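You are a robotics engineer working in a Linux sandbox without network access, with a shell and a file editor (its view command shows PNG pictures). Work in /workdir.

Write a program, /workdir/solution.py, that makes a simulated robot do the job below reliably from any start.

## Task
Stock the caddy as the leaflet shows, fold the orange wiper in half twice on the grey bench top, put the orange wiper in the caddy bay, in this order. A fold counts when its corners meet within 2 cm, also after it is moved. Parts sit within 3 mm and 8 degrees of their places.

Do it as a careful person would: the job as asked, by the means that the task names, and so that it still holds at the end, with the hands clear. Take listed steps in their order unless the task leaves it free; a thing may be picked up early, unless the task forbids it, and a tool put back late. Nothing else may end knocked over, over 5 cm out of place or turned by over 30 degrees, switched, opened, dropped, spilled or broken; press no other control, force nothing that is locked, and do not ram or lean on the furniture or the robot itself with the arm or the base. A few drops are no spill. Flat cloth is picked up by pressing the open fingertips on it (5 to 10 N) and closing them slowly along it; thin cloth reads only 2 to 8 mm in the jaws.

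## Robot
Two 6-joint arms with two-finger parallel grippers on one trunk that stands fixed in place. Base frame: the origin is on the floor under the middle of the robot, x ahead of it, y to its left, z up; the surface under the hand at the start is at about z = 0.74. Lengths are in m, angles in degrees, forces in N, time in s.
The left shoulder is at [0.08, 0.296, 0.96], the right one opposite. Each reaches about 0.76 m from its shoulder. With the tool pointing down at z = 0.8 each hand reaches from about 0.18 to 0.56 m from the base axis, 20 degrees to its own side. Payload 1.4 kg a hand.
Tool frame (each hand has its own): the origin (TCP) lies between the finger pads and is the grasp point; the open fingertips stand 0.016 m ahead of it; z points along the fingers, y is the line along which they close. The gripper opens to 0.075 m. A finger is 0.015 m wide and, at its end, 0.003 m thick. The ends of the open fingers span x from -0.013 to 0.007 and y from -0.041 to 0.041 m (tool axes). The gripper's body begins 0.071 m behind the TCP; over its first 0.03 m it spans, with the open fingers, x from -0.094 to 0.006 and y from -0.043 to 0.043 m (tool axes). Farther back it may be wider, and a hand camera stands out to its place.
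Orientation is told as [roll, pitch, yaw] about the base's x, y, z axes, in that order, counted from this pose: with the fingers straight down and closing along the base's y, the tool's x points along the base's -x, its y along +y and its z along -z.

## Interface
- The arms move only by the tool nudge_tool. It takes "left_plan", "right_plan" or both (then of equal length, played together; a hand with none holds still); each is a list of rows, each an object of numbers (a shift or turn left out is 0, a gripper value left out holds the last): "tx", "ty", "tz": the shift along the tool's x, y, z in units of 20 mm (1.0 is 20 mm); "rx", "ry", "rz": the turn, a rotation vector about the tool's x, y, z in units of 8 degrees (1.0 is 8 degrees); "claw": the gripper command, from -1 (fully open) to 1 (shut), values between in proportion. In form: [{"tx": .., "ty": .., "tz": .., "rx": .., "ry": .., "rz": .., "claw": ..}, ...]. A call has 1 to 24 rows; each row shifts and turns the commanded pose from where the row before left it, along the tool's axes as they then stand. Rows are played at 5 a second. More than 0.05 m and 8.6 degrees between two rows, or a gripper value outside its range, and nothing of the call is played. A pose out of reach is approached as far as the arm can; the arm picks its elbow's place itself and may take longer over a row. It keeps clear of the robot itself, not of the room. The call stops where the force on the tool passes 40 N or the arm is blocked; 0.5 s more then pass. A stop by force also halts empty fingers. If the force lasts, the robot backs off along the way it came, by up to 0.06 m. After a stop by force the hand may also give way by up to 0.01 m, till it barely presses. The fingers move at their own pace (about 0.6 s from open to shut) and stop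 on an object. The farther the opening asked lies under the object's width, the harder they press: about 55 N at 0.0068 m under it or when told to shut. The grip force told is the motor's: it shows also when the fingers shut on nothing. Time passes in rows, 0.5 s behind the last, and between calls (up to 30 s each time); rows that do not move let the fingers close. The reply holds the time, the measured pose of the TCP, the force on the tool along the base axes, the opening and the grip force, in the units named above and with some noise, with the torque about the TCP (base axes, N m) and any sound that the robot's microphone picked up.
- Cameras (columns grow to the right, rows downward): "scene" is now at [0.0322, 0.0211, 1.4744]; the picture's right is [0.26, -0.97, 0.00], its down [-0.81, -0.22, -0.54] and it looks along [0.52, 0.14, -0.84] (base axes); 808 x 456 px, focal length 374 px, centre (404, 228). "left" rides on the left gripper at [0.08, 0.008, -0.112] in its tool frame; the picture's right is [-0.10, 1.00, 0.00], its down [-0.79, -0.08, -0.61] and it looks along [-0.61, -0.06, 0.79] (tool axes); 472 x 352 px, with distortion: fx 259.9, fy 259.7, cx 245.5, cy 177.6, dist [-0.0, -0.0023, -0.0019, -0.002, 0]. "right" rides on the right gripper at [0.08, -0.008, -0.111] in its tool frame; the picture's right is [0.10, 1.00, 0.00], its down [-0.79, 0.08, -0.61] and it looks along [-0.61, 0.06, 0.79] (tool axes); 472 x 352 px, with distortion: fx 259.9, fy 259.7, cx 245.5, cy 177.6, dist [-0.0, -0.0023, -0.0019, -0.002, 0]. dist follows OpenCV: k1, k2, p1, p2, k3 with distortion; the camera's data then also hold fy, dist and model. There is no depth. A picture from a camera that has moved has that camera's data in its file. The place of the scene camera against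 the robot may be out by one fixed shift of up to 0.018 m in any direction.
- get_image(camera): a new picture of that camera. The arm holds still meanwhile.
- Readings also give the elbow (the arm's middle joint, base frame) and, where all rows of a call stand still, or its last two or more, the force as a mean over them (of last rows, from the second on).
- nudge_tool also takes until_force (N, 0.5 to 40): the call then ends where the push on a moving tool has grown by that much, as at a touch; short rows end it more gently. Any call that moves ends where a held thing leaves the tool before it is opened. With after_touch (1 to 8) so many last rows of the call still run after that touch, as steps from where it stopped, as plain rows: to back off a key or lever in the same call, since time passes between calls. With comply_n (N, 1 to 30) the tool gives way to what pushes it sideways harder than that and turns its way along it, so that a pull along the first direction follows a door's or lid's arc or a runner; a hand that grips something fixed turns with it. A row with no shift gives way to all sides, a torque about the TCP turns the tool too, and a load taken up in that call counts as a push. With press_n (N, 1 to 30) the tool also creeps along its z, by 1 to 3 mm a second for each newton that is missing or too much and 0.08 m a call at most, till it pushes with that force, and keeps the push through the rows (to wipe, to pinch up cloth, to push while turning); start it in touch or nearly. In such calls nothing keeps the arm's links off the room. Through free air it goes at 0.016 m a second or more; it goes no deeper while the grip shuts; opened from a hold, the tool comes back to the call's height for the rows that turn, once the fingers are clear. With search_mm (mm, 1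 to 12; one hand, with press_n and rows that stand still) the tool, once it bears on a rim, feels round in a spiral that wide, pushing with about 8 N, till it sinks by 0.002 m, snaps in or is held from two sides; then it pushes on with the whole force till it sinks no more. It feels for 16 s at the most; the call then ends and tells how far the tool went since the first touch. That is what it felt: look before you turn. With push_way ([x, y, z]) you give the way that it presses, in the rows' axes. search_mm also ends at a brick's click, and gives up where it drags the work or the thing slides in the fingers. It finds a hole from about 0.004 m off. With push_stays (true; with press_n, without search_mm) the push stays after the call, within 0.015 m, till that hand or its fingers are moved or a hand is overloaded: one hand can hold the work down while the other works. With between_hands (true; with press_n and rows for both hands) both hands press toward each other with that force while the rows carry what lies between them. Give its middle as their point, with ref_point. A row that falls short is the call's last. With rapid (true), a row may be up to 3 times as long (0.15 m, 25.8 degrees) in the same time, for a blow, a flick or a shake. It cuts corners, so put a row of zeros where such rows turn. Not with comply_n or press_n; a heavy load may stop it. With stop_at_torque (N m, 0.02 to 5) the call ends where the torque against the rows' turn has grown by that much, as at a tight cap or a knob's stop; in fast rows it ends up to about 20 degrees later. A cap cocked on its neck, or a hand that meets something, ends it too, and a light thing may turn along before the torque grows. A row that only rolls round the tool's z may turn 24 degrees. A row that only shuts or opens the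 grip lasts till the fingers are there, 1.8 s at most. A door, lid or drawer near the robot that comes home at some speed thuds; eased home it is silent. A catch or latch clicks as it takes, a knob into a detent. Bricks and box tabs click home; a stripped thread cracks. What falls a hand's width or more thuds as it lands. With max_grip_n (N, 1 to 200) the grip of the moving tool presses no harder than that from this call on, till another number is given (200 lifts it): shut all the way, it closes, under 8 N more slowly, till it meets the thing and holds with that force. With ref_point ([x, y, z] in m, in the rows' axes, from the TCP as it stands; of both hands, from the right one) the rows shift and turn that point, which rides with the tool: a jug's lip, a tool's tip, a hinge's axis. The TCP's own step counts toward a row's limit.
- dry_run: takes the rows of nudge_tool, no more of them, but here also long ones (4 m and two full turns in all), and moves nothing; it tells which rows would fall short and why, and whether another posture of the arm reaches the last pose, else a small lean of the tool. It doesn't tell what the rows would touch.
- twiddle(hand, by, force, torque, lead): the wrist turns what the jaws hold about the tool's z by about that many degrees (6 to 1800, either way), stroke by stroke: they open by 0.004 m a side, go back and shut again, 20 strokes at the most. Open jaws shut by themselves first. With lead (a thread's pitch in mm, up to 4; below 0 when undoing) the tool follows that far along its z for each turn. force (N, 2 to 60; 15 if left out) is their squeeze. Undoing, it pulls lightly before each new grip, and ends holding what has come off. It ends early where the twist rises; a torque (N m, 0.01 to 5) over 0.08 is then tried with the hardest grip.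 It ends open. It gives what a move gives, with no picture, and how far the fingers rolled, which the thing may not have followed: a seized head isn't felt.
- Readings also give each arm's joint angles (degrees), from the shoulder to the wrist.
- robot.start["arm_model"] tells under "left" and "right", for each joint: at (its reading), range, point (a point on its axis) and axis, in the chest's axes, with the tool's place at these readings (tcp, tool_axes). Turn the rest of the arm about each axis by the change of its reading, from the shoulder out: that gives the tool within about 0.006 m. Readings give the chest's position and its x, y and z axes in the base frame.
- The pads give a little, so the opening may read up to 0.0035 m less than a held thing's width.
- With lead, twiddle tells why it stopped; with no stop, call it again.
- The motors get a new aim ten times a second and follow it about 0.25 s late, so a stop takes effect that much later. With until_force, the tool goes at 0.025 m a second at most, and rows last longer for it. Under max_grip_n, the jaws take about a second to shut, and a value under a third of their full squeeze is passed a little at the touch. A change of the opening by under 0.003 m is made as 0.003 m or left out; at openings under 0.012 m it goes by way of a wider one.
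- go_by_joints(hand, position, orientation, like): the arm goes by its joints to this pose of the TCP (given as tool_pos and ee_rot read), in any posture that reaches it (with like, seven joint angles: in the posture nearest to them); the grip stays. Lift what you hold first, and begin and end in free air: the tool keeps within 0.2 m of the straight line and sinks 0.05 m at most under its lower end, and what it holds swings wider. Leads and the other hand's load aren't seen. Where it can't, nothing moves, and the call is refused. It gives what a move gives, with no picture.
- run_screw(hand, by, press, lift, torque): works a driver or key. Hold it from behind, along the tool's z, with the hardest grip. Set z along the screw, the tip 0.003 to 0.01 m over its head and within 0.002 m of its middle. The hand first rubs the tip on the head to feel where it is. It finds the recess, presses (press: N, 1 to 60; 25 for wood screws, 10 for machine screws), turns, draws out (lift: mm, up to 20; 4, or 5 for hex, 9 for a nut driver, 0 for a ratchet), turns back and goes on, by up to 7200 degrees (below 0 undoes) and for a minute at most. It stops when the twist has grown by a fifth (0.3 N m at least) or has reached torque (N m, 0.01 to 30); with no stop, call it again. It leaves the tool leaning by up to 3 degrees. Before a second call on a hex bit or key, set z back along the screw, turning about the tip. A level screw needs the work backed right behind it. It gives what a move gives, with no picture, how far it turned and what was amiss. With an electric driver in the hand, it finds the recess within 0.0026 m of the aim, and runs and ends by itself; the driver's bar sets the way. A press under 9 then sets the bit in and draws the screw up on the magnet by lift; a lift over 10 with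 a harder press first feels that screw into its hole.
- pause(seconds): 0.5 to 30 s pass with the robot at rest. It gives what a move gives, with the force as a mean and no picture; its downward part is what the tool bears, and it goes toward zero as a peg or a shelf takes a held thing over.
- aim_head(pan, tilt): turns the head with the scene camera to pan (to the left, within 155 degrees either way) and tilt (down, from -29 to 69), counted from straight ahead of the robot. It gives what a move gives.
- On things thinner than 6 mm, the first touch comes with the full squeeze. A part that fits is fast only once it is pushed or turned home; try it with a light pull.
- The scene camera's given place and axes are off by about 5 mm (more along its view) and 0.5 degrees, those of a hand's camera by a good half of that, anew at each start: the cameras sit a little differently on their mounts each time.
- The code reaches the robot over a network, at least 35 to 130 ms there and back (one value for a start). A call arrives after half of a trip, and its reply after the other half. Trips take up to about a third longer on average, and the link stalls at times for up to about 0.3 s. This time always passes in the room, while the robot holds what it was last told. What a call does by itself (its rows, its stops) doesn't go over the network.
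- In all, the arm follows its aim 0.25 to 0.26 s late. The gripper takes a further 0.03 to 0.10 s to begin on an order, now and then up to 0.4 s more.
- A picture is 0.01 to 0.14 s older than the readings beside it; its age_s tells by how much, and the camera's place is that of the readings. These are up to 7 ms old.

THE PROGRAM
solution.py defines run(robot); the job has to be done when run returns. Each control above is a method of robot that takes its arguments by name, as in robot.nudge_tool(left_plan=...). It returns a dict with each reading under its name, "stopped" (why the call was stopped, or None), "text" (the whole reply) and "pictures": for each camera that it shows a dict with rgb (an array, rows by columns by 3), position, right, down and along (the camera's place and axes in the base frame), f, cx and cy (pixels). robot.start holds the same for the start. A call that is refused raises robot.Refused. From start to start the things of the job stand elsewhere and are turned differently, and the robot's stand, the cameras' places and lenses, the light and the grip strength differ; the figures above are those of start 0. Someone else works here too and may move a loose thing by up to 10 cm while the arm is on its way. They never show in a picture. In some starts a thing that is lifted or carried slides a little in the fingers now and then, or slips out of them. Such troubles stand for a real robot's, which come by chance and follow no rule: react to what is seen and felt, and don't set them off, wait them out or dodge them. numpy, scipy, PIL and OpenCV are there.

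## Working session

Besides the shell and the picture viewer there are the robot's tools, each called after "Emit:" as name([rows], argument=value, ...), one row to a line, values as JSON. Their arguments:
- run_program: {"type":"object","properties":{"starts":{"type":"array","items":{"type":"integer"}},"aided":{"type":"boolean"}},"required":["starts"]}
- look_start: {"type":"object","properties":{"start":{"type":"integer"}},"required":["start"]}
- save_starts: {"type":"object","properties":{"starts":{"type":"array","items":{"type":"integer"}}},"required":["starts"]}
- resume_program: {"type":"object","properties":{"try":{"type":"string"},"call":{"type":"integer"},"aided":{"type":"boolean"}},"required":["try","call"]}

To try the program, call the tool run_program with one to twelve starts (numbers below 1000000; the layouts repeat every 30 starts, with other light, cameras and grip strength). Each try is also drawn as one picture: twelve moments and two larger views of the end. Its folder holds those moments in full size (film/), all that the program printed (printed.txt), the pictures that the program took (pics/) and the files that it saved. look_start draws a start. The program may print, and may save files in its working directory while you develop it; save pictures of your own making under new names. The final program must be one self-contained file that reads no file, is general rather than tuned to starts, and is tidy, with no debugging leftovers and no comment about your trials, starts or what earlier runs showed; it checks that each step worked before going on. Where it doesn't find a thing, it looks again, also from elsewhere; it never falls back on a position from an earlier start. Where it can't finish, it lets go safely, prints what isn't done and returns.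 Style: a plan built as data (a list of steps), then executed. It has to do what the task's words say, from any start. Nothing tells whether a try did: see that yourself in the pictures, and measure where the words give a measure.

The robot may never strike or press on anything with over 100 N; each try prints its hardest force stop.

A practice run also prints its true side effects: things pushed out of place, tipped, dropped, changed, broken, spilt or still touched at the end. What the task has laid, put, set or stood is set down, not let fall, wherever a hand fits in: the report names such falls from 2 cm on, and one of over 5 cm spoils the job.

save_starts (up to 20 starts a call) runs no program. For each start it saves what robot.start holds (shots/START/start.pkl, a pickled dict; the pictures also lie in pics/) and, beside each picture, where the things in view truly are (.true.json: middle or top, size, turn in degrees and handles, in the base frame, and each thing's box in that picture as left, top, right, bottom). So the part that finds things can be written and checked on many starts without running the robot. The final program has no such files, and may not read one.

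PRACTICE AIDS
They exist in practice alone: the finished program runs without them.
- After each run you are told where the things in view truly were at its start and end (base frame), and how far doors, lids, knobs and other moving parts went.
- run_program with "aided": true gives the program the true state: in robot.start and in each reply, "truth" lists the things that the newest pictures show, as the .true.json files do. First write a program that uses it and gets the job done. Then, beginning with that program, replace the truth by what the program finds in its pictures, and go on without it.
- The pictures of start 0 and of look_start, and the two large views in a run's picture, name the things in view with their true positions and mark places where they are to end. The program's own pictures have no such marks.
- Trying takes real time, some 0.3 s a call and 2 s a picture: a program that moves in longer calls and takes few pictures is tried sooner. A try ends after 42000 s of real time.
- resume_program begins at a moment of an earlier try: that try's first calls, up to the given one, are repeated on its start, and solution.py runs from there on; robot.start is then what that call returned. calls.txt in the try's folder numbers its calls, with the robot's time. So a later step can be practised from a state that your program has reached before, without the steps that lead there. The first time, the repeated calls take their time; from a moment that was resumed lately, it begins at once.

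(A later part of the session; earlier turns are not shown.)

Emit:
run_program(starts=[0,1,2,3,4,5,6,7,10,15,22,25], aided=true)

```text
start 0: the program ran to its end; ended at 620 s after 329 calls; force stops 0; side effects: none; picture: runs/120_start0/film.png
truly, at the start (base frame, m): spirit bottle middle [0.304, 0.44, 0.778], turned 89.0 degrees; grease pot middle [0.709, 0.355, 0.764], turned -65.0 degrees; polish bottle middle [0.298, 0.344, 0.774], turned 88.0 degrees; swab tube middle [0.407, 0.429, 0.78], turned 78.0 degrees; brass brush middle [0.587, 0.288, 0.781], turned -69.0 degrees; go gauge middle [0.465, 0.403, 0.773], turned -94.0 degrees; loupe middle [0.537, 0.34, 0.761], turned -34.0 degrees; no-go gauge middle [0.393, 0.343, 0.773], turned -64.0 degrees; bristle brush middle [0.352, 0.333, 0.781], turned -68.0 degrees; orange wiper middle [0.424, -0.151, 0.764], its own corners [[0.425, -0.152, 0.741], [0.429, -0.251, 0.747], [0.478, -0.137, 0.753], [0.371, -0.069, 0.741]], 18% lying open; grey bench top top [0.598, -0.06, 0.74], turned -90.0 degrees; caddy bay top [0.398, 0.155, 0.744], turned -90.0 degrees; care caddy middle [0.448, 0.155, 0.752], turned -90.0 degrees
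truly, at the end (base frame, m): oil bottle middle [0.612, 0.344, 0.784], turned -157.0 degrees; spirit bottle middle [0.304, 0.44, 0.778], turned 89.0 degrees; grease pot middle [0.709, 0.355, 0.764], turned -65.0 degrees; polish bottle middle [0.298, 0.344, 0.774], turned 88.0 degrees; swab tube middle [0.407, 0.429, 0.78], turned 78.0 degrees; brass brush middle [0.587, 0.288, 0.781], turned -69.0 degrees; go gauge middle [0.465, 0.403, 0.773], turned -94.0 degrees; loupe middle [0.537, 0.34, 0.761], turned -34.0 degrees; no-go gauge middle [0.393, 0.343, 0.773], turned -64.0 degrees; bristle brush middle [0.352, 0.333, 0.781], turned -68.0 degrees; orange wiper middle [0.422, -0.129, 0.742], its own corners [[0.571, 0.013, 0.741], [0.551, -0.259, 0.751], [0.272, -0.26, 0.741], [0.283, 0.001, 0.742]], 97% lying open; grey bench top top [0.598, -0.06, 0.74], turned -90.0 degrees; caddy bay top [0.398, 0.155, 0.744], turned -90.0 degrees

start 1: the program ran to its end; ended at 620 s after 308 calls; force stops 0; side effects: none; picture: runs/120_start1/film.png
truly, at the start (base frame, m): oil bottle middle [0.482, 0.333, 0.784], turned 59.0 degrees; grease pot middle [0.513, 0.272, 0.764], turned -103.0 degrees; polish bottle middle [0.621, 0.205, 0.774], turned 28.0 degrees; swab tube middle [0.294, 0.373, 0.78], turned 173.0 degrees; brass brush middle [0.423, 0.301, 0.781], turned -76.0 degrees; go gauge middle [0.285, 0.298, 0.773], turned -120.0 degrees; loupe middle [0.555, 0.34, 0.761], turned -21.0 degrees; no-go gauge middle [0.323, 0.33, 0.773], turned -71.0 degrees; bristle brush middle [0.371, 0.283, 0.781], turned -89.0 degrees; orange wiper middle [0.482, -0.222, 0.766], its own corners [[0.471, -0.211, 0.741], [0.436, -0.305, 0.741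], [0.522, -0.212, 0.741], [0.487, -0.108, 0.741]], 19% lying open; grey bench top top [0.548, -0.11, 0.74], turned -90.0 degrees; caddy bay top [0.348, 0.105, 0.744], turned -90.0 degrees; care caddy middle [0.398, 0.105, 0.752], turned -90.0 degrees
truly, at the end (base frame, m): oil bottle middle [0.482, 0.333, 0.784], turned 59.0 degrees; spirit bottle middle [0.641, 0.359, 0.778], turned -139.0 degrees; grease pot middle [0.513, 0.272, 0.764], turned -103.0 degrees; polish bottle middle [0.621, 0.205, 0.774], turned 28.0 degrees; swab tube middle [0.294, 0.373, 0.78], turned 173.0 degrees; brass brush middle [0.423, 0.301, 0.781], turned -76.0 degrees; go gauge middle [0.285, 0.298, 0.773], turned -120.0 degrees; loupe middle [0.555, 0.34, 0.761], turned -21.0 degrees; no-go gauge middle [0.323, 0.33, 0.773], turned -71.0 degrees; bristle brush middle [0.371, 0.283, 0.781], turned -89.0 degrees; orange wiper middle [0.42, -0.174, 0.743], its own corners [[0.535, -0.332, 0.742], [0.576, -0.045, 0.744], [0.295, -0.014, 0.741], [0.275, -0.306, 0.741]], 95% lying open; grey bench top top [0.548, -0.11, 0.74], turned -90.0 degrees; caddy bay top [0.348, 0.105, 0.744], turned -90.0 degrees

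start 2: the program ran to its end; ended at 612 s after 324 calls; force stops 0; side effects: none; picture: runs/120_start2/film.png
truly, at the start (base frame, m): oil bottle middle [0.673, 0.097, 0.784], turned -25.0 degrees; spirit bottle middle [0.434, 0.396, 0.778], turned 99.0 degrees; grease pot middle [0.646, 0.214, 0.764], turned 51.0 degrees; polish bottle middle [0.497, 0.35, 0.774], turned -48.0 degrees; swab tube middle [0.575, 0.346, 0.78], turned -146.0 degrees; brass brush middle [0.493, 0.302, 0.781], turned -73.0 degrees; go gauge middle [0.363, 0.246, 0.773], turned -62.0 degrees; loupe middle [0.504, 0.241, 0.761], turned 89.0 degrees; no-go gauge middle [0.283, 0.22, 0.773], turned -106.0 degrees; bristle brush middle [0.436, 0.254, 0.781], turned -82.0 degrees; orange wiper middle [0.546, -0.233, 0.764], its own corners [[0.55, -0.258, 0.741], [0.528, -0.312, 0.744], [0.571, -0.208, 0.751], [0.534, -0.111, 0.741]], 25% lying open; grey bench top top [0.598, -0.16, 0.74], turned -90.0 degrees; caddy bay top [0.398, 0.055, 0.744], turned -90.0 degrees; care caddy middle [0.448, 0.055, 0.752], turned -90.0 degrees
truly, at the end (base frame, m): oil bottle middle [0.673, 0.097, 0.784], turned -25.0 degrees; spirit bottle middle [0.434, 0.396, 0.778], turned 99.0 degrees; grease pot middle [0.646, 0.214, 0.764], turned 51.0 degrees; polish bottle middle [0.497, 0.35, 0.774], turned -48.0 degrees; swab tube middle [0.575, 0.346, 0.78], turned -146.0 degrees; brass brush middle [0.493, 0.302, 0.781], turned -73.0 degrees; go gauge middle [0.363, 0.246, 0.773], turned -62.0 degrees; loupe middle [0.504, 0.241, 0.761], turned 89.0 degrees; no-go gauge middle [0.283, 0.22, 0.773], turned -106.0 degrees; bristle brush middle [0.436, 0.254, 0.781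], turned -82.0 degrees; orange wiper middle [0.401, 0.07, 0.76], its own corners [[0.448, 0.005, 0.765], [0.445, 0.0, 0.755], [0.446, 0.034, 0.777], [0.45, -0.004, 0.794]], 20% lying open; grey bench top top [0.598, -0.16, 0.74], turned -90.0 degrees; caddy bay top [0.398, 0.055, 0.744], turned -90.0 degrees

start 3: the program ran to its end; ended at 634 s after 334 calls; force stops 0; side effects: none; picture: runs/120_start3/film.png
truly, at the start (base frame, m): oil bottle middle [0.387, 0.395, 0.784], turned -43.0 degrees; spirit bottle middle [0.698, 0.391, 0.778], turned 142.0 degrees; grease pot middle [0.318, 0.297, 0.764], turned -92.0 degrees; polish bottle middle [0.565, 0.319, 0.774], turned 123.0 degrees; swab tube middle [0.467, 0.314, 0.78], turned 97.0 degrees; brass brush middle [0.62, 0.351, 0.781], turned -60.0 degrees; go gauge middle [0.36, 0.285, 0.773], turned -116.0 degrees; loupe middle [0.678, 0.327, 0.761], turned 93.0 degrees; no-go gauge middle [0.41, 0.291, 0.773], turned -69.0 degrees; bristle brush middle [0.571, 0.239, 0.781], turned -63.0 degrees; orange wiper middle [0.599, -0.229, 0.763], its own corners [[0.594, -0.241, 0.742], [0.592, -0.314, 0.741], [0.639, -0.219, 0.741], [0.57, -0.114, 0.741]], 22% lying open; grey bench top top [0.648, -0.11, 0.74], turned -90.0 degrees; caddy bay top [0.448, 0.105, 0.744], turned -90.0 degrees; care caddy middle [0.498, 0.105, 0.752], turned -90.0 degrees
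truly, at the end (base frame, m): oil bottle middle [0.387, 0.395, 0.784], turned -43.0 degrees; spirit bottle middle [0.698, 0.391, 0.778], turned 142.0 degrees; grease pot middle [0.318, 0.297, 0.764], turned -92.0 degrees; polish bottle middle [0.565, 0.319, 0.774], turned 123.0 degrees; swab tube middle [0.467, 0.314, 0.78], turned 97.0 degrees; brass brush middle [0.62, 0.351, 0.781], turned -60.0 degrees; go gauge middle [0.36, 0.285, 0.773], turned -116.0 degrees; loupe middle [0.678, 0.327, 0.761], turned 93.0 degrees; no-go gauge middle [0.41, 0.291, 0.773], turned -69.0 degrees; bristle brush middle [0.571, 0.239, 0.781], turned -63.0 degrees; orange wiper middle [0.437, -0.18, 0.746], its own corners [[0.311, -0.295, 0.741], [0.336, -0.058, 0.752], [0.593, -0.061, 0.741], [0.537, -0.287, 0.741]], 78% lying open; grey bench top top [0.648, -0.11, 0.74], turned -90.0 degrees; caddy bay top [0.448, 0.105, 0.744], turned -90.0 degrees

start 4: the program ran to its end; ended at 304 s after 170 calls; force stops 0; side effects: none; picture: runs/120_start4/film.png
truly, at the start (base frame, m): oil bottle middle [0.644, 0.328, 0.784], turned 156.0 degrees; spirit bottle middle [0.38, 0.391, 0.778], turned 57.0 degrees; grease pot middle [0.551, 0.257, 0.764], turned 90.0 degrees; polish bottle middle [0.31, 0.408, 0.774], turned 50.0 degrees; swab tube middle [0.603, 0.235, 0.78], turned -153.0 degrees; brass brush middle [0.478, 0.303, 0.781], turned -66.0 degrees; go gauge middle [0.411, 0.321, 0.773], turned -60.0 degrees; loupe middle [0.293, 0.254, 0.761], turned 95.0 degrees; no-go gauge middle [0.303, 0.348, 0.773], turned -78.0 degrees; bristle brush middle [0.462, 0.245, 0.781], turned -114.0 degrees; orange wiper middle [0.481, -0.258, 0.769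], its own corners [[0.482, -0.264, 0.741], [0.432, -0.335, 0.745], [0.512, -0.3, 0.741], [0.541, -0.16, 0.742]], 18% lying open; grey bench top top [0.598, -0.11, 0.74], turned -90.0 degrees; caddy bay top [0.398, 0.105, 0.744], turned -90.0 degrees; care caddy middle [0.448, 0.105, 0.752], turned -90.0 degrees
truly, at the end (base frame, m): oil bottle middle [0.644, 0.328, 0.784], turned 156.0 degrees; spirit bottle middle [0.38, 0.391, 0.778], turned 57.0 degrees; grease pot middle [0.551, 0.257, 0.764], turned 90.0 degrees; polish bottle middle [0.31, 0.408, 0.774], turned 50.0 degrees; swab tube middle [0.603, 0.235, 0.78], turned -153.0 degrees; brass brush middle [0.478, 0.303, 0.781], turned -66.0 degrees; go gauge middle [0.411, 0.321, 0.773], turned -60.0 degrees; loupe middle [0.293, 0.254, 0.761], turned 95.0 degrees; no-go gauge middle [0.303, 0.348, 0.773], turned -78.0 degrees; bristle brush middle [0.462, 0.245, 0.781], turned -114.0 degrees; orange wiper middle [0.39, 0.124, 0.754], its own corners [[0.456, 0.058, 0.745], [0.455, 0.058, 0.747], [0.453, 0.063, 0.748], [0.455, 0.056, 0.75]], 23% lying open; grey bench top top [0.598, -0.11, 0.74], turned -90.0 degrees; caddy bay top [0.398, 0.105, 0.744], turned -90.0 degrees

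start 5: the program ran to its end; ended at 641 s after 331 calls; force stops 0; side effects: none; picture: runs/120_start5/film.png
truly, at the start (base frame, m): oil bottle middle [0.484, 0.358, 0.784], turned 125.0 degrees; spirit bottle middle [0.522, 0.534, 0.778], turned -100.0 degrees; grease pot middle [0.558, 0.401, 0.764], turned -142.0 degrees; polish bottle middle [0.389, 0.493, 0.774], turned 100.0 degrees; swab tube middle [0.729, 0.411, 0.78], turned -170.0 degrees; brass brush middle [0.505, 0.45, 0.781], turned -93.0 degrees; go gauge middle [0.408, 0.442, 0.773], turned -98.0 degrees; loupe middle [0.614, 0.388, 0.761], turned 88.0 degrees; no-go gauge middle [0.298, 0.451, 0.773], turned -85.0 degrees; bristle brush middle [0.367, 0.337, 0.781], turned -95.0 degrees; orange wiper middle [0.541, -0.046, 0.763], its own corners [[0.544, -0.053, 0.743], [0.485, -0.125, 0.741], [0.559, -0.022, 0.741], [0.564, 0.069, 0.741]], 24% lying open; caddy bay top [0.398, 0.205, 0.744], turned -90.0 degrees; care caddy middle [0.448, 0.205, 0.752], turned -90.0 degrees
truly, at the end (base frame, m): oil bottle middle [0.484, 0.358, 0.784], turned 125.0 degrees; spirit bottle middle [0.522, 0.534, 0.778], turned -100.0 degrees; grease pot middle [0.558, 0.401, 0.764], turned -142.0 degrees; polish bottle middle [0.389, 0.493, 0.774], turned 100.0 degrees; swab tube middle [0.729, 0.411, 0.78], turned -170.0 degrees; brass brush middle [0.505, 0.45, 0.781], turned -93.0 degrees; go gauge middle [0.408, 0.442, 0.773], turned -98.0 degrees; loupe middle [0.614, 0.388, 0.761], turned 88.0 degrees; no-go gauge middle [0.298, 0.451, 0.773], turned -85.0 degrees; bristle brush middle [0.367, 0.337, 0.781], turned -95.0 degrees; orange wiper middle [0.426, -0.12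, 0.742], its own corners [[0.286, -0.27, 0.741], [0.553, -0.253, 0.765], [0.567, 0.026, 0.752], [0.291, 0.013, 0.741]], 98% lying open; grey bench top top [0.598, -0.01, 0.74], turned -90.0 degrees; caddy bay top [0.398, 0.205, 0.744], turned -90.0 degrees

start 6: the program ran to its end; ended at 628 s after 313 calls; force stops 0; side effects: none; picture: runs/120_start6/film.png
truly, at the start (base frame, m): oil bottle middle [0.556, 0.306, 0.784], turned 54.0 degrees; spirit bottle middle [0.795, 0.426, 0.778], turned -130.0 degrees; grease pot middle [0.399, 0.462, 0.764], turned -112.0 degrees; polish bottle middle [0.328, 0.315, 0.774], turned -159.0 degrees; swab tube middle [0.443, 0.383, 0.78], turned 158.0 degrees; brass brush middle [0.502, 0.376, 0.781], turned -59.0 degrees; go gauge middle [0.495, 0.333, 0.773], turned -95.0 degrees; loupe middle [0.649, 0.418, 0.761], turned 76.0 degrees; no-go gauge middle [0.351, 0.364, 0.773], turned -58.0 degrees; bristle brush middle [0.405, 0.322, 0.781], turned -78.0 degrees; orange wiper middle [0.6, -0.101, 0.763], its own corners [[0.59, -0.102, 0.742], [0.541, -0.19, 0.746], [0.63, -0.075, 0.759], [0.63, 0.018, 0.744]], 25% lying open; caddy bay top [0.448, 0.155, 0.744], turned -90.0 degrees; care caddy middle [0.498, 0.155, 0.752], turned -90.0 degrees
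truly, at the end (base frame, m): oil bottle middle [0.556, 0.306, 0.784], turned 54.0 degrees; spirit bottle middle [0.795, 0.426, 0.778], turned -130.0 degrees; grease pot middle [0.399, 0.462, 0.764], turned -112.0 degrees; polish bottle middle [0.328, 0.315, 0.774], turned -159.0 degrees; swab tube middle [0.443, 0.383, 0.78], turned 158.0 degrees; brass brush middle [0.502, 0.376, 0.781], turned -59.0 degrees; go gauge middle [0.495, 0.333, 0.773], turned -95.0 degrees; loupe middle [0.649, 0.418, 0.761], turned 76.0 degrees; no-go gauge middle [0.351, 0.364, 0.773], turned -58.0 degrees; bristle brush middle [0.405, 0.322, 0.781], turned -78.0 degrees; orange wiper middle [0.429, -0.181, 0.753], its own corners [[0.437, -0.021, 0.745], [0.453, -0.093, 0.782], [0.469, -0.327, 0.742], [0.349, -0.123, 0.753]], 35% lying open; grey bench top top [0.648, -0.06, 0.74], turned -90.0 degrees; caddy bay top [0.448, 0.155, 0.744], turned -90.0 degrees

start 7: the program ran to its end; ended at 614 s after 324 calls; force stops 0; side effects: none; picture: runs/120_start7/film.png
truly, at the start (base frame, m): oil bottle middle [0.527, 0.409, 0.784], turned -39.0 degrees; spirit bottle middle [0.327, 0.471, 0.778], turned 145.0 degrees; grease pot middle [0.615, 0.465, 0.764], turned 28.0 degrees; polish bottle middle [0.488, 0.348, 0.774], turned -71.0 degrees; swab tube middle [0.668, 0.354, 0.78], turned -70.0 degrees; brass brush middle [0.418, 0.415, 0.781], turned -82.0 degrees; go gauge middle [0.352, 0.348, 0.773], turned -96.0 degrees; loupe middle [0.531, 0.511, 0.761], turned 18.0 degrees; no-go gauge middle [0.378, 0.454, 0.773], turned -55.0 degrees; bristle brush middle [0.398, 0.359, 0.781], turned -86.0 degrees; orange wiper middle [0.448, -0.138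, 0.76], its own corners [[0.449, -0.149, 0.741], [0.394, -0.229, 0.745], [0.455, -0.099, 0.774], [0.455, -0.026, 0.741]], 23% lying open; grey bench top top [0.598, -0.01, 0.74], turned -90.0 degrees; caddy bay top [0.398, 0.205, 0.744], turned -90.0 degrees; care caddy middle [0.448, 0.205, 0.752], turned -90.0 degrees
truly, at the end (base frame, m): oil bottle middle [0.527, 0.409, 0.784], turned -39.0 degrees; spirit bottle middle [0.327, 0.471, 0.778], turned 145.0 degrees; grease pot middle [0.615, 0.465, 0.764], turned 28.0 degrees; polish bottle middle [0.488, 0.348, 0.774], turned -71.0 degrees; swab tube middle [0.668, 0.354, 0.78], turned -70.0 degrees; brass brush middle [0.418, 0.415, 0.781], turned -82.0 degrees; go gauge middle [0.352, 0.348, 0.773], turned -96.0 degrees; loupe middle [0.531, 0.511, 0.761], turned 18.0 degrees; no-go gauge middle [0.378, 0.454, 0.773], turned -55.0 degrees; bristle brush middle [0.398, 0.359, 0.781], turned -86.0 degrees; orange wiper middle [0.422, -0.141, 0.745], its own corners [[0.292, -0.035, 0.741], [0.561, -0.035, 0.743], [0.558, -0.266, 0.741], [0.289, -0.252, 0.741]], 84% lying open; grey bench top top [0.598, -0.01, 0.74], turned -90.0 degrees; caddy bay top [0.398, 0.205, 0.744], turned -90.0 degrees

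start 10: the program ran to its end; ended at 620 s after 332 calls; force stops 0; side effects: none; picture: runs/120_start10/film.png
truly, at the start (base frame, m): oil bottle middle [0.657, 0.218, 0.784], turned -141.0 degrees; spirit bottle middle [0.432, 0.379, 0.778], turned 60.0 degrees; grease pot middle [0.621, 0.282, 0.764], turned 175.0 degrees; polish bottle middle [0.462, 0.266, 0.774], turned -141.0 degrees; brass brush middle [0.516, 0.292, 0.781], turned -58.0 degrees; go gauge middle [0.35, 0.187, 0.773], turned -100.0 degrees; loupe middle [0.541, 0.198, 0.761], turned 136.0 degrees; no-go gauge middle [0.447, 0.313, 0.773], turned -69.0 degrees; bristle brush middle [0.448, 0.192, 0.781], turned -62.0 degrees; orange wiper middle [0.545, -0.233, 0.762], its own corners [[0.55, -0.249, 0.741], [0.5, -0.331, 0.749], [0.569, -0.22, 0.741], [0.552, -0.126, 0.741]], 21% lying open; grey bench top top [0.648, -0.16, 0.74], turned -90.0 degrees; caddy bay top [0.448, 0.055, 0.744], turned -90.0 degrees; care caddy middle [0.498, 0.055, 0.752], turned -90.0 degrees
truly, at the end (base frame, m): oil bottle middle [0.657, 0.218, 0.784], turned -141.0 degrees; spirit bottle middle [0.432, 0.379, 0.778], turned 60.0 degrees; grease pot middle [0.621, 0.282, 0.764], turned 175.0 degrees; polish bottle middle [0.462, 0.266, 0.774], turned -141.0 degrees; swab tube middle [0.716, 0.376, 0.78], turned 49.0 degrees; brass brush middle [0.516, 0.292, 0.781], turned -58.0 degrees; go gauge middle [0.35, 0.187, 0.773], turned -100.0 degrees; loupe middle [0.541, 0.198, 0.761], turned 136.0 degrees; no-go gauge middle [0.447, 0.313, 0.773], turned -69.0 degrees; bristle brush middle [0.448, 0.192, 0.781], turned -62.0 degrees; orange wiper middle [0.458, -0.36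, 0.752], its own corners [[0.45, -0.18, 0.745], [0.424, -0.294, 0.741], [0.448, -0.565, 0.748], [0.444, -0.336, 0.753]], 31% lying open; grey bench top top [0.648, -0.16, 0.74], turned -90.0 degrees; caddy bay top [0.448, 0.055, 0.744], turned -90.0 degrees

start 15: the program ran to its end; ended at 711 s after 353 calls; force stops 0; side effects: none; picture: runs/120_start15/film.png
truly, at the start (base frame, m): oil bottle middle [0.523, 0.217, 0.784], turned 109.0 degrees; spirit bottle middle [0.594, 0.31, 0.778], turned -38.0 degrees; grease pot middle [0.623, 0.209, 0.764], turned -127.0 degrees; polish bottle middle [0.395, 0.28, 0.774], turned 78.0 degrees; swab tube middle [0.46, 0.299, 0.78], turned -11.0 degrees; brass brush middle [0.523, 0.279, 0.781], turned -75.0 degrees; go gauge middle [0.341, 0.217, 0.773], turned -99.0 degrees; loupe middle [0.345, 0.321, 0.761], turned -153.0 degrees; no-go gauge middle [0.343, 0.267, 0.773], turned -120.0 degrees; bristle brush middle [0.425, 0.228, 0.781], turned -87.0 degrees; orange wiper middle [0.539, -0.325, 0.765], its own corners [[0.526, -0.315, 0.741], [0.492, -0.413, 0.741], [0.579, -0.31, 0.741], [0.567, -0.213, 0.748]], 19% lying open; grey bench top top [0.598, -0.16, 0.74], turned -90.0 degrees; caddy bay top [0.398, 0.055, 0.744], turned -90.0 degrees; care caddy middle [0.448, 0.055, 0.752], turned -90.0 degrees
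truly, at the end (base frame, m): oil bottle middle [0.523, 0.217, 0.784], turned 109.0 degrees; spirit bottle middle [0.594, 0.31, 0.778], turned -38.0 degrees; grease pot middle [0.623, 0.209, 0.764], turned -127.0 degrees; polish bottle middle [0.395, 0.28, 0.774], turned 78.0 degrees; swab tube middle [0.46, 0.299, 0.78], turned -11.0 degrees; brass brush middle [0.523, 0.279, 0.781], turned -75.0 degrees; go gauge middle [0.341, 0.217, 0.773], turned -99.0 degrees; loupe middle [0.345, 0.321, 0.761], turned -153.0 degrees; no-go gauge middle [0.343, 0.267, 0.773], turned -120.0 degrees; bristle brush middle [0.425, 0.228, 0.781], turned -87.0 degrees; orange wiper middle [0.486, -0.214, 0.748], its own corners [[0.347, -0.348, 0.741], [0.419, -0.098, 0.761], [0.567, -0.062, 0.768], [0.554, -0.316, 0.75]], 62% lying open; grey bench top top [0.598, -0.16, 0.74], turned -90.0 degrees; caddy bay top [0.398, 0.055, 0.744], turned -90.0 degrees

start 22: the program ran to its end; ended at 781 s after 400 calls; force stops 0; side effects: none; picture: runs/120_start22/film.png
truly, at the start (base frame, m): oil bottle middle [0.51, 0.236, 0.784], turned -8.0 degrees; spirit bottle middle [0.483, 0.383, 0.778], turned -88.0 degrees; grease pot middle [0.6, 0.145, 0.764], turned -93.0 degrees; polish bottle middle [0.619, 0.246, 0.774], turned 14.0 degrees; swab tube middle [0.284, 0.372, 0.78], turned 147.0 degrees; brass brush middle [0.437, 0.232, 0.781], turned -111.0 degrees; go gauge middle [0.317, 0.189, 0.773], turned -103.0 degrees; loupe middle [0.303, 0.226, 0.761], turned 92.0 degrees; no-go gauge middle [0.312, 0.273, 0.773], turned -71.0 degrees; bristle brush middle [0.441, 0.19, 0.781], turned -72.0 degrees; orange wiper middle [0.458, -0.279,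 0.765], its own corners [[0.468, -0.284, 0.741], [0.403, -0.355, 0.741], [0.501, -0.26, 0.76], [0.473, -0.17, 0.741]], 19% lying open; grey bench top top [0.548, -0.16, 0.74], turned -90.0 degrees; caddy bay top [0.348, 0.055, 0.744], turned -90.0 degrees; care caddy middle [0.398, 0.055, 0.752], turned -90.0 degrees
truly, at the end (base frame, m): oil bottle middle [0.51, 0.236, 0.784], turned -8.0 degrees; spirit bottle middle [0.483, 0.383, 0.778], turned -88.0 degrees; grease pot middle [0.6, 0.145, 0.764], turned -93.0 degrees; polish bottle middle [0.619, 0.246, 0.774], turned 14.0 degrees; swab tube middle [0.284, 0.372, 0.78], turned 147.0 degrees; brass brush middle [0.437, 0.232, 0.781], turned -111.0 degrees; go gauge middle [0.317, 0.189, 0.773], turned -103.0 degrees; loupe middle [0.303, 0.226, 0.761], turned 92.0 degrees; no-go gauge middle [0.312, 0.273, 0.773], turned -71.0 degrees; bristle brush middle [0.441, 0.19, 0.781], turned -72.0 degrees; orange wiper middle [0.479, -0.304, 0.746], its own corners [[0.316, -0.436, 0.743], [0.563, -0.37, 0.753], [0.57, -0.122, 0.762], [0.582, -0.364, 0.751]], 43% lying open; grey bench top top [0.548, -0.16, 0.74], turned -90.0 degrees; caddy bay top [0.348, 0.055, 0.744], turned -90.0 degrees

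start 25: the program ran to its end; ended at 632 s after 340 calls; force stops 0; side effects: none; picture: runs/120_start25/film.png
truly, at the start (base frame, m): oil bottle middle [0.507, 0.265, 0.784], turned -85.0 degrees; spirit bottle middle [0.41, 0.229, 0.778], turned -69.0 degrees; grease pot middle [0.462, 0.385, 0.764], turned 4.0 degrees; polish bottle middle [0.58, 0.252, 0.774], turned -128.0 degrees; swab tube middle [0.555, 0.142, 0.78], turned 46.0 degrees; brass brush middle [0.453, 0.217, 0.781], turned -90.0 degrees; go gauge middle [0.301, 0.254, 0.773], turned -85.0 degrees; loupe middle [0.197, 0.29, 0.761], turned 62.0 degrees; no-go gauge middle [0.254, 0.328, 0.773], turned -67.0 degrees; bristle brush middle [0.225, 0.215, 0.781], turned -93.0 degrees; orange wiper middle [0.373, -0.197, 0.763], its own corners [[0.375, -0.222, 0.741], [0.304, -0.263, 0.741], [0.411, -0.177, 0.748], [0.425, -0.092, 0.741]], 23% lying open; grey bench top top [0.498, -0.16, 0.74], turned -90.0 degrees; caddy bay top [0.298, 0.055, 0.744], turned -90.0 degrees; care caddy middle [0.348, 0.055, 0.752], turned -90.0 degrees; leaflet middle [0.707, -0.02, 0.873], turned -88.0 degrees
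truly, at the end (base frame, m): oil bottle middle [0.507, 0.265, 0.784], turned -85.0 degrees; spirit bottle middle [0.41, 0.229, 0.778], turned -69.0 degrees; grease pot middle [0.462, 0.385, 0.764], turned 4.0 degrees; polish bottle middle [0.58, 0.252, 0.774], turned -128.0 degrees; swab tube middle [0.555, 0.142, 0.78], turned 46.0 degrees; brass brush middle [0.453, 0.217, 0.781], turned -90.0 degrees; go gauge middle [0.301, 0.254, 0.773], turned -85.0 degrees; loupe middle [0.197, 0.29, 0.761], turned 62.0 degrees; no-go gauge middle [0.254, 0.328, 0.773], turned -67.0 degrees; bristle brush middle [0.225, 0.215, 0.781], turned -93.0 degrees; orange wiper middle [0.432, -0.222, 0.746], its own corners [[0.567, -0.314, 0.741], [0.554, -0.101, 0.753], [0.297, -0.079, 0.745], [0.309, -0.339, 0.741]], 82% lying open; grey bench top top [0.498, -0.16, 0.74], turned -90.0 degrees; caddy bay top [0.298, 0.055, 0.744], turned -90.0 degrees
```

```bash
cd /workdir/dev; sed -i "s/('s' if n=='spread' else n)/n/" RR.sh; ./RR.sh 12; python3 sc.py x $(python3 cyc.py $(for s in 0 1 2 3 4 5; do echo 120_start$s:drawn,triangle,spread,fold1,fold2,stow; done)) 11 0.85 95
```

```text
120_start0: unfold- smooth- smooth- smooth- !id_not_catch_the_wiper drawback- !id_not_catch_the_wiper drawback- drawback- smooth- smooth- drawback- drawback- drawback- !id_not_catch_the_wiper smooth- t 619.4
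120_start1: unfold- smooth- smooth- !id_not_catch_the_wiper drawback- !id_not_catch_the_wiper drawback- !id_not_catch_the_wiper drawback- smooth- smooth- !id_not_catch_the_wiper drawback- drawback+c293 !id_not_catch_the_wiper fold1(261/283)- t 620.3
120_start10: unfold- unfold- drawback+c157 fold1(13/20)+c183 fold2(25)+c199 stow(193)- fetch- unfold- !he_wiper_where_it_lies unfold- t 619.5
120_start15: unfold- smooth- smooth- smooth- unfold- unfold- t 711.0
120_start2: !he_wiper_where_it_lies unfold- unfold- !id_not_catch_the_wiper drawback- drawback- unfold- drawback+c263 fold1(14/4)+c288 fold2(38)+c306 stow(42)- t 611.9
120_start22: unfold- drawback+c118 fold1(17/10)+c143 fold2(59)+c162 !id_not_catch_the_wiper stow(31)- stow(64)- fetch- unfold- unfold- t 780.5
120_start25: unfold- unfold- !id_not_catch_the_wiper smooth- !id_not_catch_the_wiper smooth- unfold- smooth- smooth- smooth- t 631.6
120_start3: unfold- smooth- smooth- smooth- unfold- unfold- smooth- t 633.9
120_start4: unfold+c73 !id_not_catch_the_wiper fold1(271/289)- !id_not_catch_the_wiper fold1(284/288)- fold1(8/9)+c133 fold2(40)+c151 stow(8)+c170 t 303.8
120_start5: unfold- drawback- drawback- drawback- smooth- !id_not_catch_the_wiper smooth- !id_not_catch_the_wiper smooth- unfold- drawback- t 640.8
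120_start6: unfold- !he_wiper_where_it_lies smooth- !id_not_catch_the_wiper smooth- !_now_the_measured_one) smooth- unfold+c235 fold1(20/38)+c260 fold2(44)+c278 stow(57)- fetch- t 628.0
120_start7: unfold- unfold- smooth- !id_not_catch_the_wiper smooth- t 614.2
```

View /workdir/view/v.png

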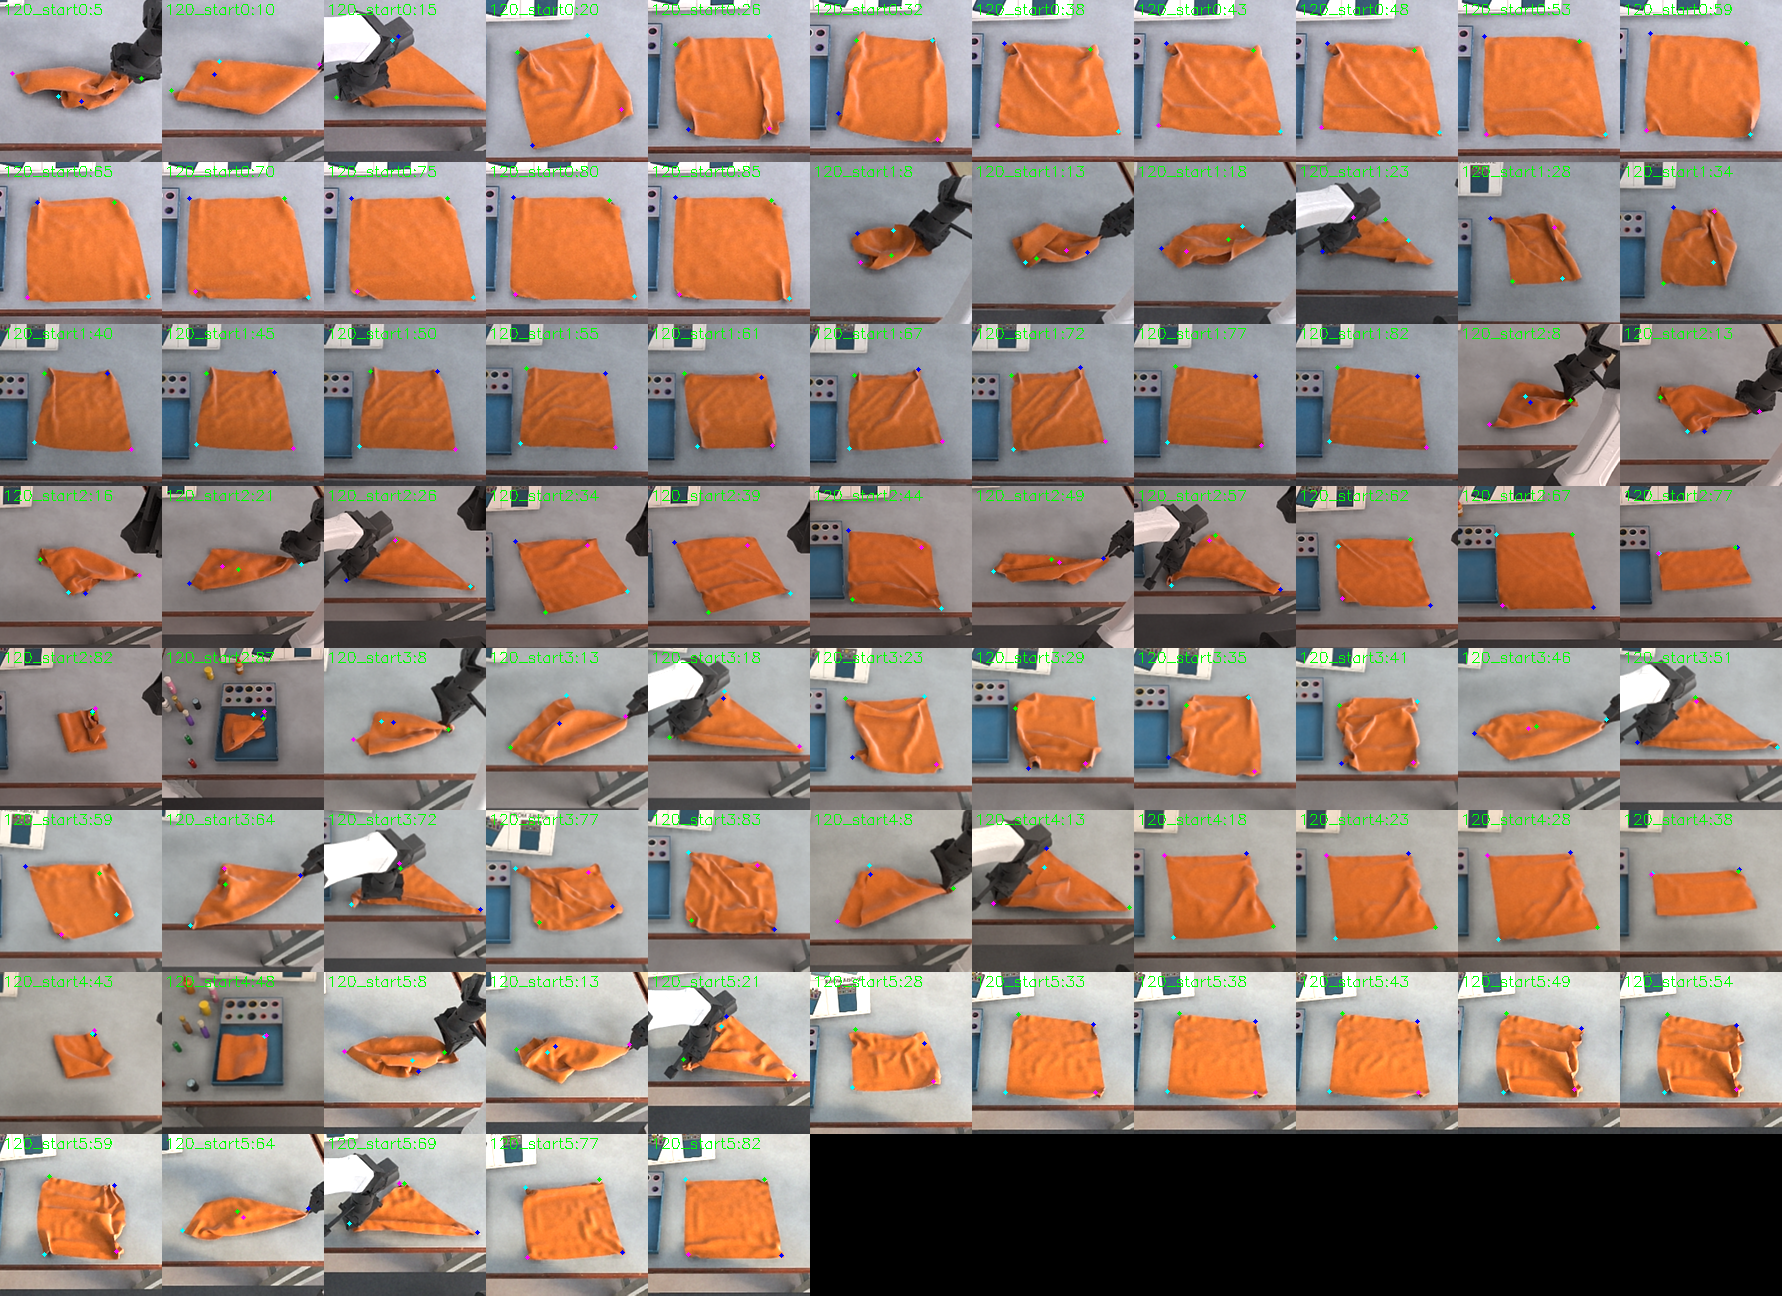

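```bash
cd /workdir/dev; cat > an2.py <<'E'
import re,sys,glob
for R in sorted(glob.glob(f'../runs/{sys.argv[1]}_*')):
    mv=open(R+'/moves.txt').read().split('\n'); L=open(R+'/log.txt').read().split('\n'); edge=0
    for i,l in enumerate(L):
        m=re.match(r'\[\d+s c(\d+) t([\d.]+)\] (.*)',l)
        if not m: continue
        c,t,x=m.groups(); x=re.sub(r'np.float64|array','',x)
        if x.startswith('chosen'): ch=x[x.index('['):] if '[' in x else ''; edge=0
        if x.startswith('edge off'): edge+=1
        if x.startswith('touch'): tc=int(c); 
        if x.startswith('closed [') and edge==2:
            out=[]
            for h in('left','right'):
                rows=[r for r in mv if re.match(rf'c({tc}|{tc+1}|{tc+2}) t\S+ {h}',r)]
                o=[re.search(r'off \[(.*?)\].*F \[(.*?)\]',r).groups() for r in rows]
                out.append(' '.join(f"({float(a.split()[0]):.0f},{float(a.split()[2]):.1f}|{float(b.split()[2]):.0f})" for a,b in o))
            print(R[-7:],c,ch,x[7:],' // '.join(out)); edge=0
E
python3 an2.py 120
```

```text
_start0 162 [(-94, 0), (86, 0)] [0.0, 0.0] (-2,-2.1|8) (0,1.8|2) (0,-0.1|6) // (-4,-2.0|6) (1,0.6|2) (0,-0.1|6)
_start0 179 [(-95, 0), (85, 0)] [0.0, 0.0015] (-2,-2.3|6) (0,2.0|1) (1,0.2|9) // (-4,-2.0|7) (1,0.7|2) (-0,-0.1|4)
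_start0 195 [(-94, 5), (86, 0)] [0.002, 0.0018] (-2,-2.2|8) (-0,0.6|5) (3,2.9|5) // (-4,-2.0|9) (2,0.1|6) (2,0.7|4)
_start0 260 [(-90, 5), (90, 0)] [0.0018, 0.0013] (-0,-2.2|6) (-1,0.4|6) (2,2.2|-0) // (-4,-2.0|7) (1,0.3|3) (-1,2.3|3)
_start0 282 [(-91, 5), (89, 0)] [0.0018, 0.0018] (-1,-2.2|8) (2,0.7|5) (2,0.6|5) // (-4,-2.1|7) (2,0.0|3) (1,0.5|4)
_start0 303 [(-93, 0), (87, 0)] [0.002, 0.0018] (-1,-1.9|5) (4,0.3|5) (7,0.7|4) // (-1,-2.0|6) (1,0.1|5) (2,0.4|3)
_start1 179 [(-94, 5), (86, 0)] [0.0017, 0.0] (-0,-0.1|8) (0,0.5|7) (2,0.8|5) // (-2,-1.0|8) (0,0.1|4) (-1,0.6|3)
_start1 193 [(-92, 5), (88, 0)] [0.0012, 0.0] (-2,-0.1|8) (-2,0.4|1) (-1,2.8|0) // (-3,-1.0|9) (0,0.2|8) (-2,1.3|-1)
_start1 209 [(-92, 5), (88, 0)] [0.0012, 0.0] (-0,0.1|8) (0,0.3|5) (2,1.5|-0) // (-2,-1.0|8) (-1,0.2|5) (-1,1.1|0)
_start1 268 [(-85, 5), (-85, 0)] [0.0017, 0.0] (-2,-0.1|9) (-1,0.7|7) (-2,1.8|6) // (-2,-1.2|6) (-0,0.3|5) (-2,0.9|4)
_start1 284 [(-84, 5), (-84, 0)] [0.0017, 0.0017] (-2,0.3|8) (2,1.2|1) (2,-0.1|5) // (-3,-1.2|8) (-1,0.9|2) (-1,-0.0|7)
_start1 305 [(-93, 5), (87, 0)] [0.0, 0.0] (-0,-0.1|7) (-1,0.6|6) (-1,1.8|-1) // (-0,-0.8|10) (7,-0.1|4) (9,0.4|1)
start10 147 [(-79, 30), (-79, 0)] [0.0018, 0.0015] (-2,-0.6|7) (-1,0.5|6) (3,2.9|-0) // (-2,-0.2|10) (5,0.1|5) (4,1.5|1)
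start10 170 [(-87, 0), (-87, 0)] [0.002, 0.0015] (-1,-0.2|9) (-2,2.1|1) (-1,0.4|7) // (-2,-0.8|7) (5,0.5|-0) (3,-0.2|3)
_start2 141 [(-75, 25), (-75, 0)] [0.0, 0.0016] (-2,-1.4|9) (-2,0.8|6) (-1,2.9|2) // (-2,-1.9|9) (-0,0.4|6) (-0,1.8|0)
_start2 156 [(-75, 25), (-75, 0)] [0.0018, 0.0023] (-2,-1.2|8) (-0,0.7|6) (5,3.2|0) // (-1,-2.0|9) (2,0.4|6) (5,1.6|0)
_start2 253 [(-94, 20), (-94, 0)] [0.0016, 0.0016] (-2,-1.0|10) (3,2.6|0) (1,0.1|6) // (-3,-1.9|8) (1,1.3|2) (0,0.3|7)
_start2 276 [(-92, -5), (-92, 0)] [0.0016, 0.0016] (-2,-0.9|9) (1,1.1|6) (4,2.5|5) // (-3,-1.3|6) (1,0.5|3) (-1,1.2|3)
start22 109 [(-87, 20), (-87, 0)] [0.0015, 0.0015] (0,-0.0|9) (-0,0.4|5) (2,1.7|0) // (-4,0.2|9) (-2,0.9|6) (2,1.5|0)
start22 130 [(-92, 0), (-92, 0)] [0.0019, 0.0019] (-1,-0.2|8) (4,0.5|6) (5,0.9|3) // (-2,0.4|11) (2,0.2|5) (2,0.6|4)
_start4 87 [(-84, 0), (-84, 0)] [0.0, 0.0] (-0,1.6|6) (-0,1.5|-0) (0,0.4|8) // (-2,-0.0|11) (1,0.8|1) (1,-0.1|7)
_start4 104 [(-84, 0), (-84, 0)] [0.0018, 0.0] (-0,1.3|7) (-2,1.9|-1) (-2,0.1|7) // (-3,-0.1|9) (1,1.1|1) (0,0.2|10)
_start4 120 [(-84, 0), (-84, 0)] [0.0018, 0.0011] (-3,1.4|8) (2,0.7|5) (1,1.8|1) // (-1,0.3|10) (1,0.4|3) (-2,0.7|0)
_start5 130 [(-85, 5), (95, 0)] [0.0018, 0.0024] (-2,0.8|7) (-0,0.2|5) (-1,0.6|3) // (-2,-1.8|12) (5,0.5|4) (7,0.8|4)
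_start5 152 [(-91, 0), (89, 0)] [0.0018, 0.0024] (-1,0.2|8) (-1,1.8|-0) (-1,-0.0|11) // (-4,-1.1|10) (2,0.8|0) (2,0.1|4)
_start5 172 [(-93, 0), (87, 0)] [0.0018, 0.0024] (0,0.7|7) (0,0.5|4) (0,0.8|4) // (-3,-1.0|6) (2,0.1|3) (1,0.5|3)
_start5 321 [(-87, 0), (-87, 0)] [0.0018, 0.0018] (-2,0.7|8) (1,1.6|0) (-1,-0.1|10) // (-3,-1.3|9) (-3,0.6|1) (-3,-0.0|7)
_start6 247 [(-85, 0), (-85, 0)] [0.0016, 0.0016] (-4,0.8|7) (0,0.7|6) (1,1.0|6) // (-2,-1.8|7) (-1,0.1|5) (2,5.9|7)
```

```bash
cd /workdir/dev; sed -n '1,/^class Rig/p' src/10_arm.py | sed -n '/^FRICTION\|^SOFT\|^STIFF\|^# .*fric/p;/^class Arm/,$p'; python3 sc.py x $(python3 cyc.py $(for s in 6 7 10 15 22 25; do echo 120_start$s:drawn,triangle,spread,fold1,fold2,stow; done)) 11 0.85 95
```

```text
# For each joint: the angle that its friction makes it trail by, and its stiffness in N m per radian.
FRICTION = np.array([0.22, 0.68, 0.52, 0.25, 0.24, 0.28])
STIFFNESS = np.array([80.0, 80.0, 80.0, 11.0, 11.0, 10.0])
class Arm:
    """What is known of one arm: its readings, its fitted errors and how it is commanded.

    The command lies beyond the aimed joint angles by lag, which overcomes the joints' friction.
    """

    hand: str
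    errors: np.ndarray = field(default_factory=lambda: np.zeros(12))
    camera_error: np.ndarray = field(default_factory=lambda: np.eye(4))
    lag: np.ndarray = field(default_factory=lambda: np.zeros(6))
    aim: np.ndarray = None
    command: np.ndarray = None
    read: np.ndarray = None
    angles: np.ndarray = None
    force: np.ndarray = None
    opening: float = FULL_OPENING
    slack: float = 0.0

    def take(self, reply, way=()):
        """Take over the readings after the arm has come along a way of joint angles."""
        roll, pitch, yaw = reply[f"{self.hand}_ee_rot"]
        self.read = tool_pose(reply[f"{self.hand}_tool_pos"], yaw, -pitch, roll)
        angles = joints_at(self.hand, self.read)
        if self.angles is not None:
            between_ends = [each[0] for each in way if abs(each[0] - angles[0]) > 0.5]
            for change in np.diff([self.angles[0], *between_ends, angles[0]]):
                self.slack = np.clip(self.slack - change, -PLAY, PLAY)
        self.angles = angles
        self.force = np.array(reply.get(f"{self.hand}_mean force", reply[f"{self.hand}_contact_force"]))
        self.opening = reply[f"{self.hand}_opening"]

    def rebase(self, lag):
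        """Reckon the command anew from the readings."""
        self.aim, self.lag = self.angles, lag
        self.command = pose_at(self.hand, self.angles + lag)

    def steps(self, poses, forces):
        """For each pose as read: the aim, the lag and the command that presses with a force."""
        aim, lag = self.aim, self.lag
        for pose, force in zip(poses, forces):
            before, aim = aim, joints_at(self.hand, pose)
            lag = np.clip(lag + 10 * (aim - before), np.minimum(lag, -FRICTION), np.maximum(lag, FRICTION))
            give = 0 if force is None else give_under(self.hand, aim, force)
            yield aim, lag, pose_at(self.hand, aim + lag + give)

    def error_at(self, read):
        return reading_error(self.hand, read, self.errors, self.slack)

    def as_read(self, real):
        read = real
        for _ in range(3):
            read = np.linalg.solve(self.error_at(read), real)
        return read

    @property
    def pose(self):
        return self.error_at(self.read) @ self.read

    @property
    def point(self):
        return self.pose[:3, 3]

    @property
    def balls(self):
        return balls_at(self.hand, self.pose, self.opening)


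def claw_for(opening):
    return float(np.clip(1 - 2 * opening / FULL_OPENING, -1, 1))


def row_between(start, end):
    six = six_of(between(start, end))
    values = np.r_[six[:3] / 0.02, np.degrees(six[3:]) / 8]
    return dict(zip(("tx", "ty", "tz", "rx", "ry", "rz"), values.tolist()))


def spread(starts, goals, step, turn):
    """Equally many evenly spaced poses for several hands, from their starts to their goals."""
    gaps = np.array([gap(start, goal) for start, goal in zip(starts, goals)])
    count = max(1, int(np.ceil((gaps / [step, turn]).max() - 1e-6)))
    return [[blend(start, goal, (k + 1) / count) for k in range(count)] for start, goal in zip(starts, goals)]


class Rig:
```

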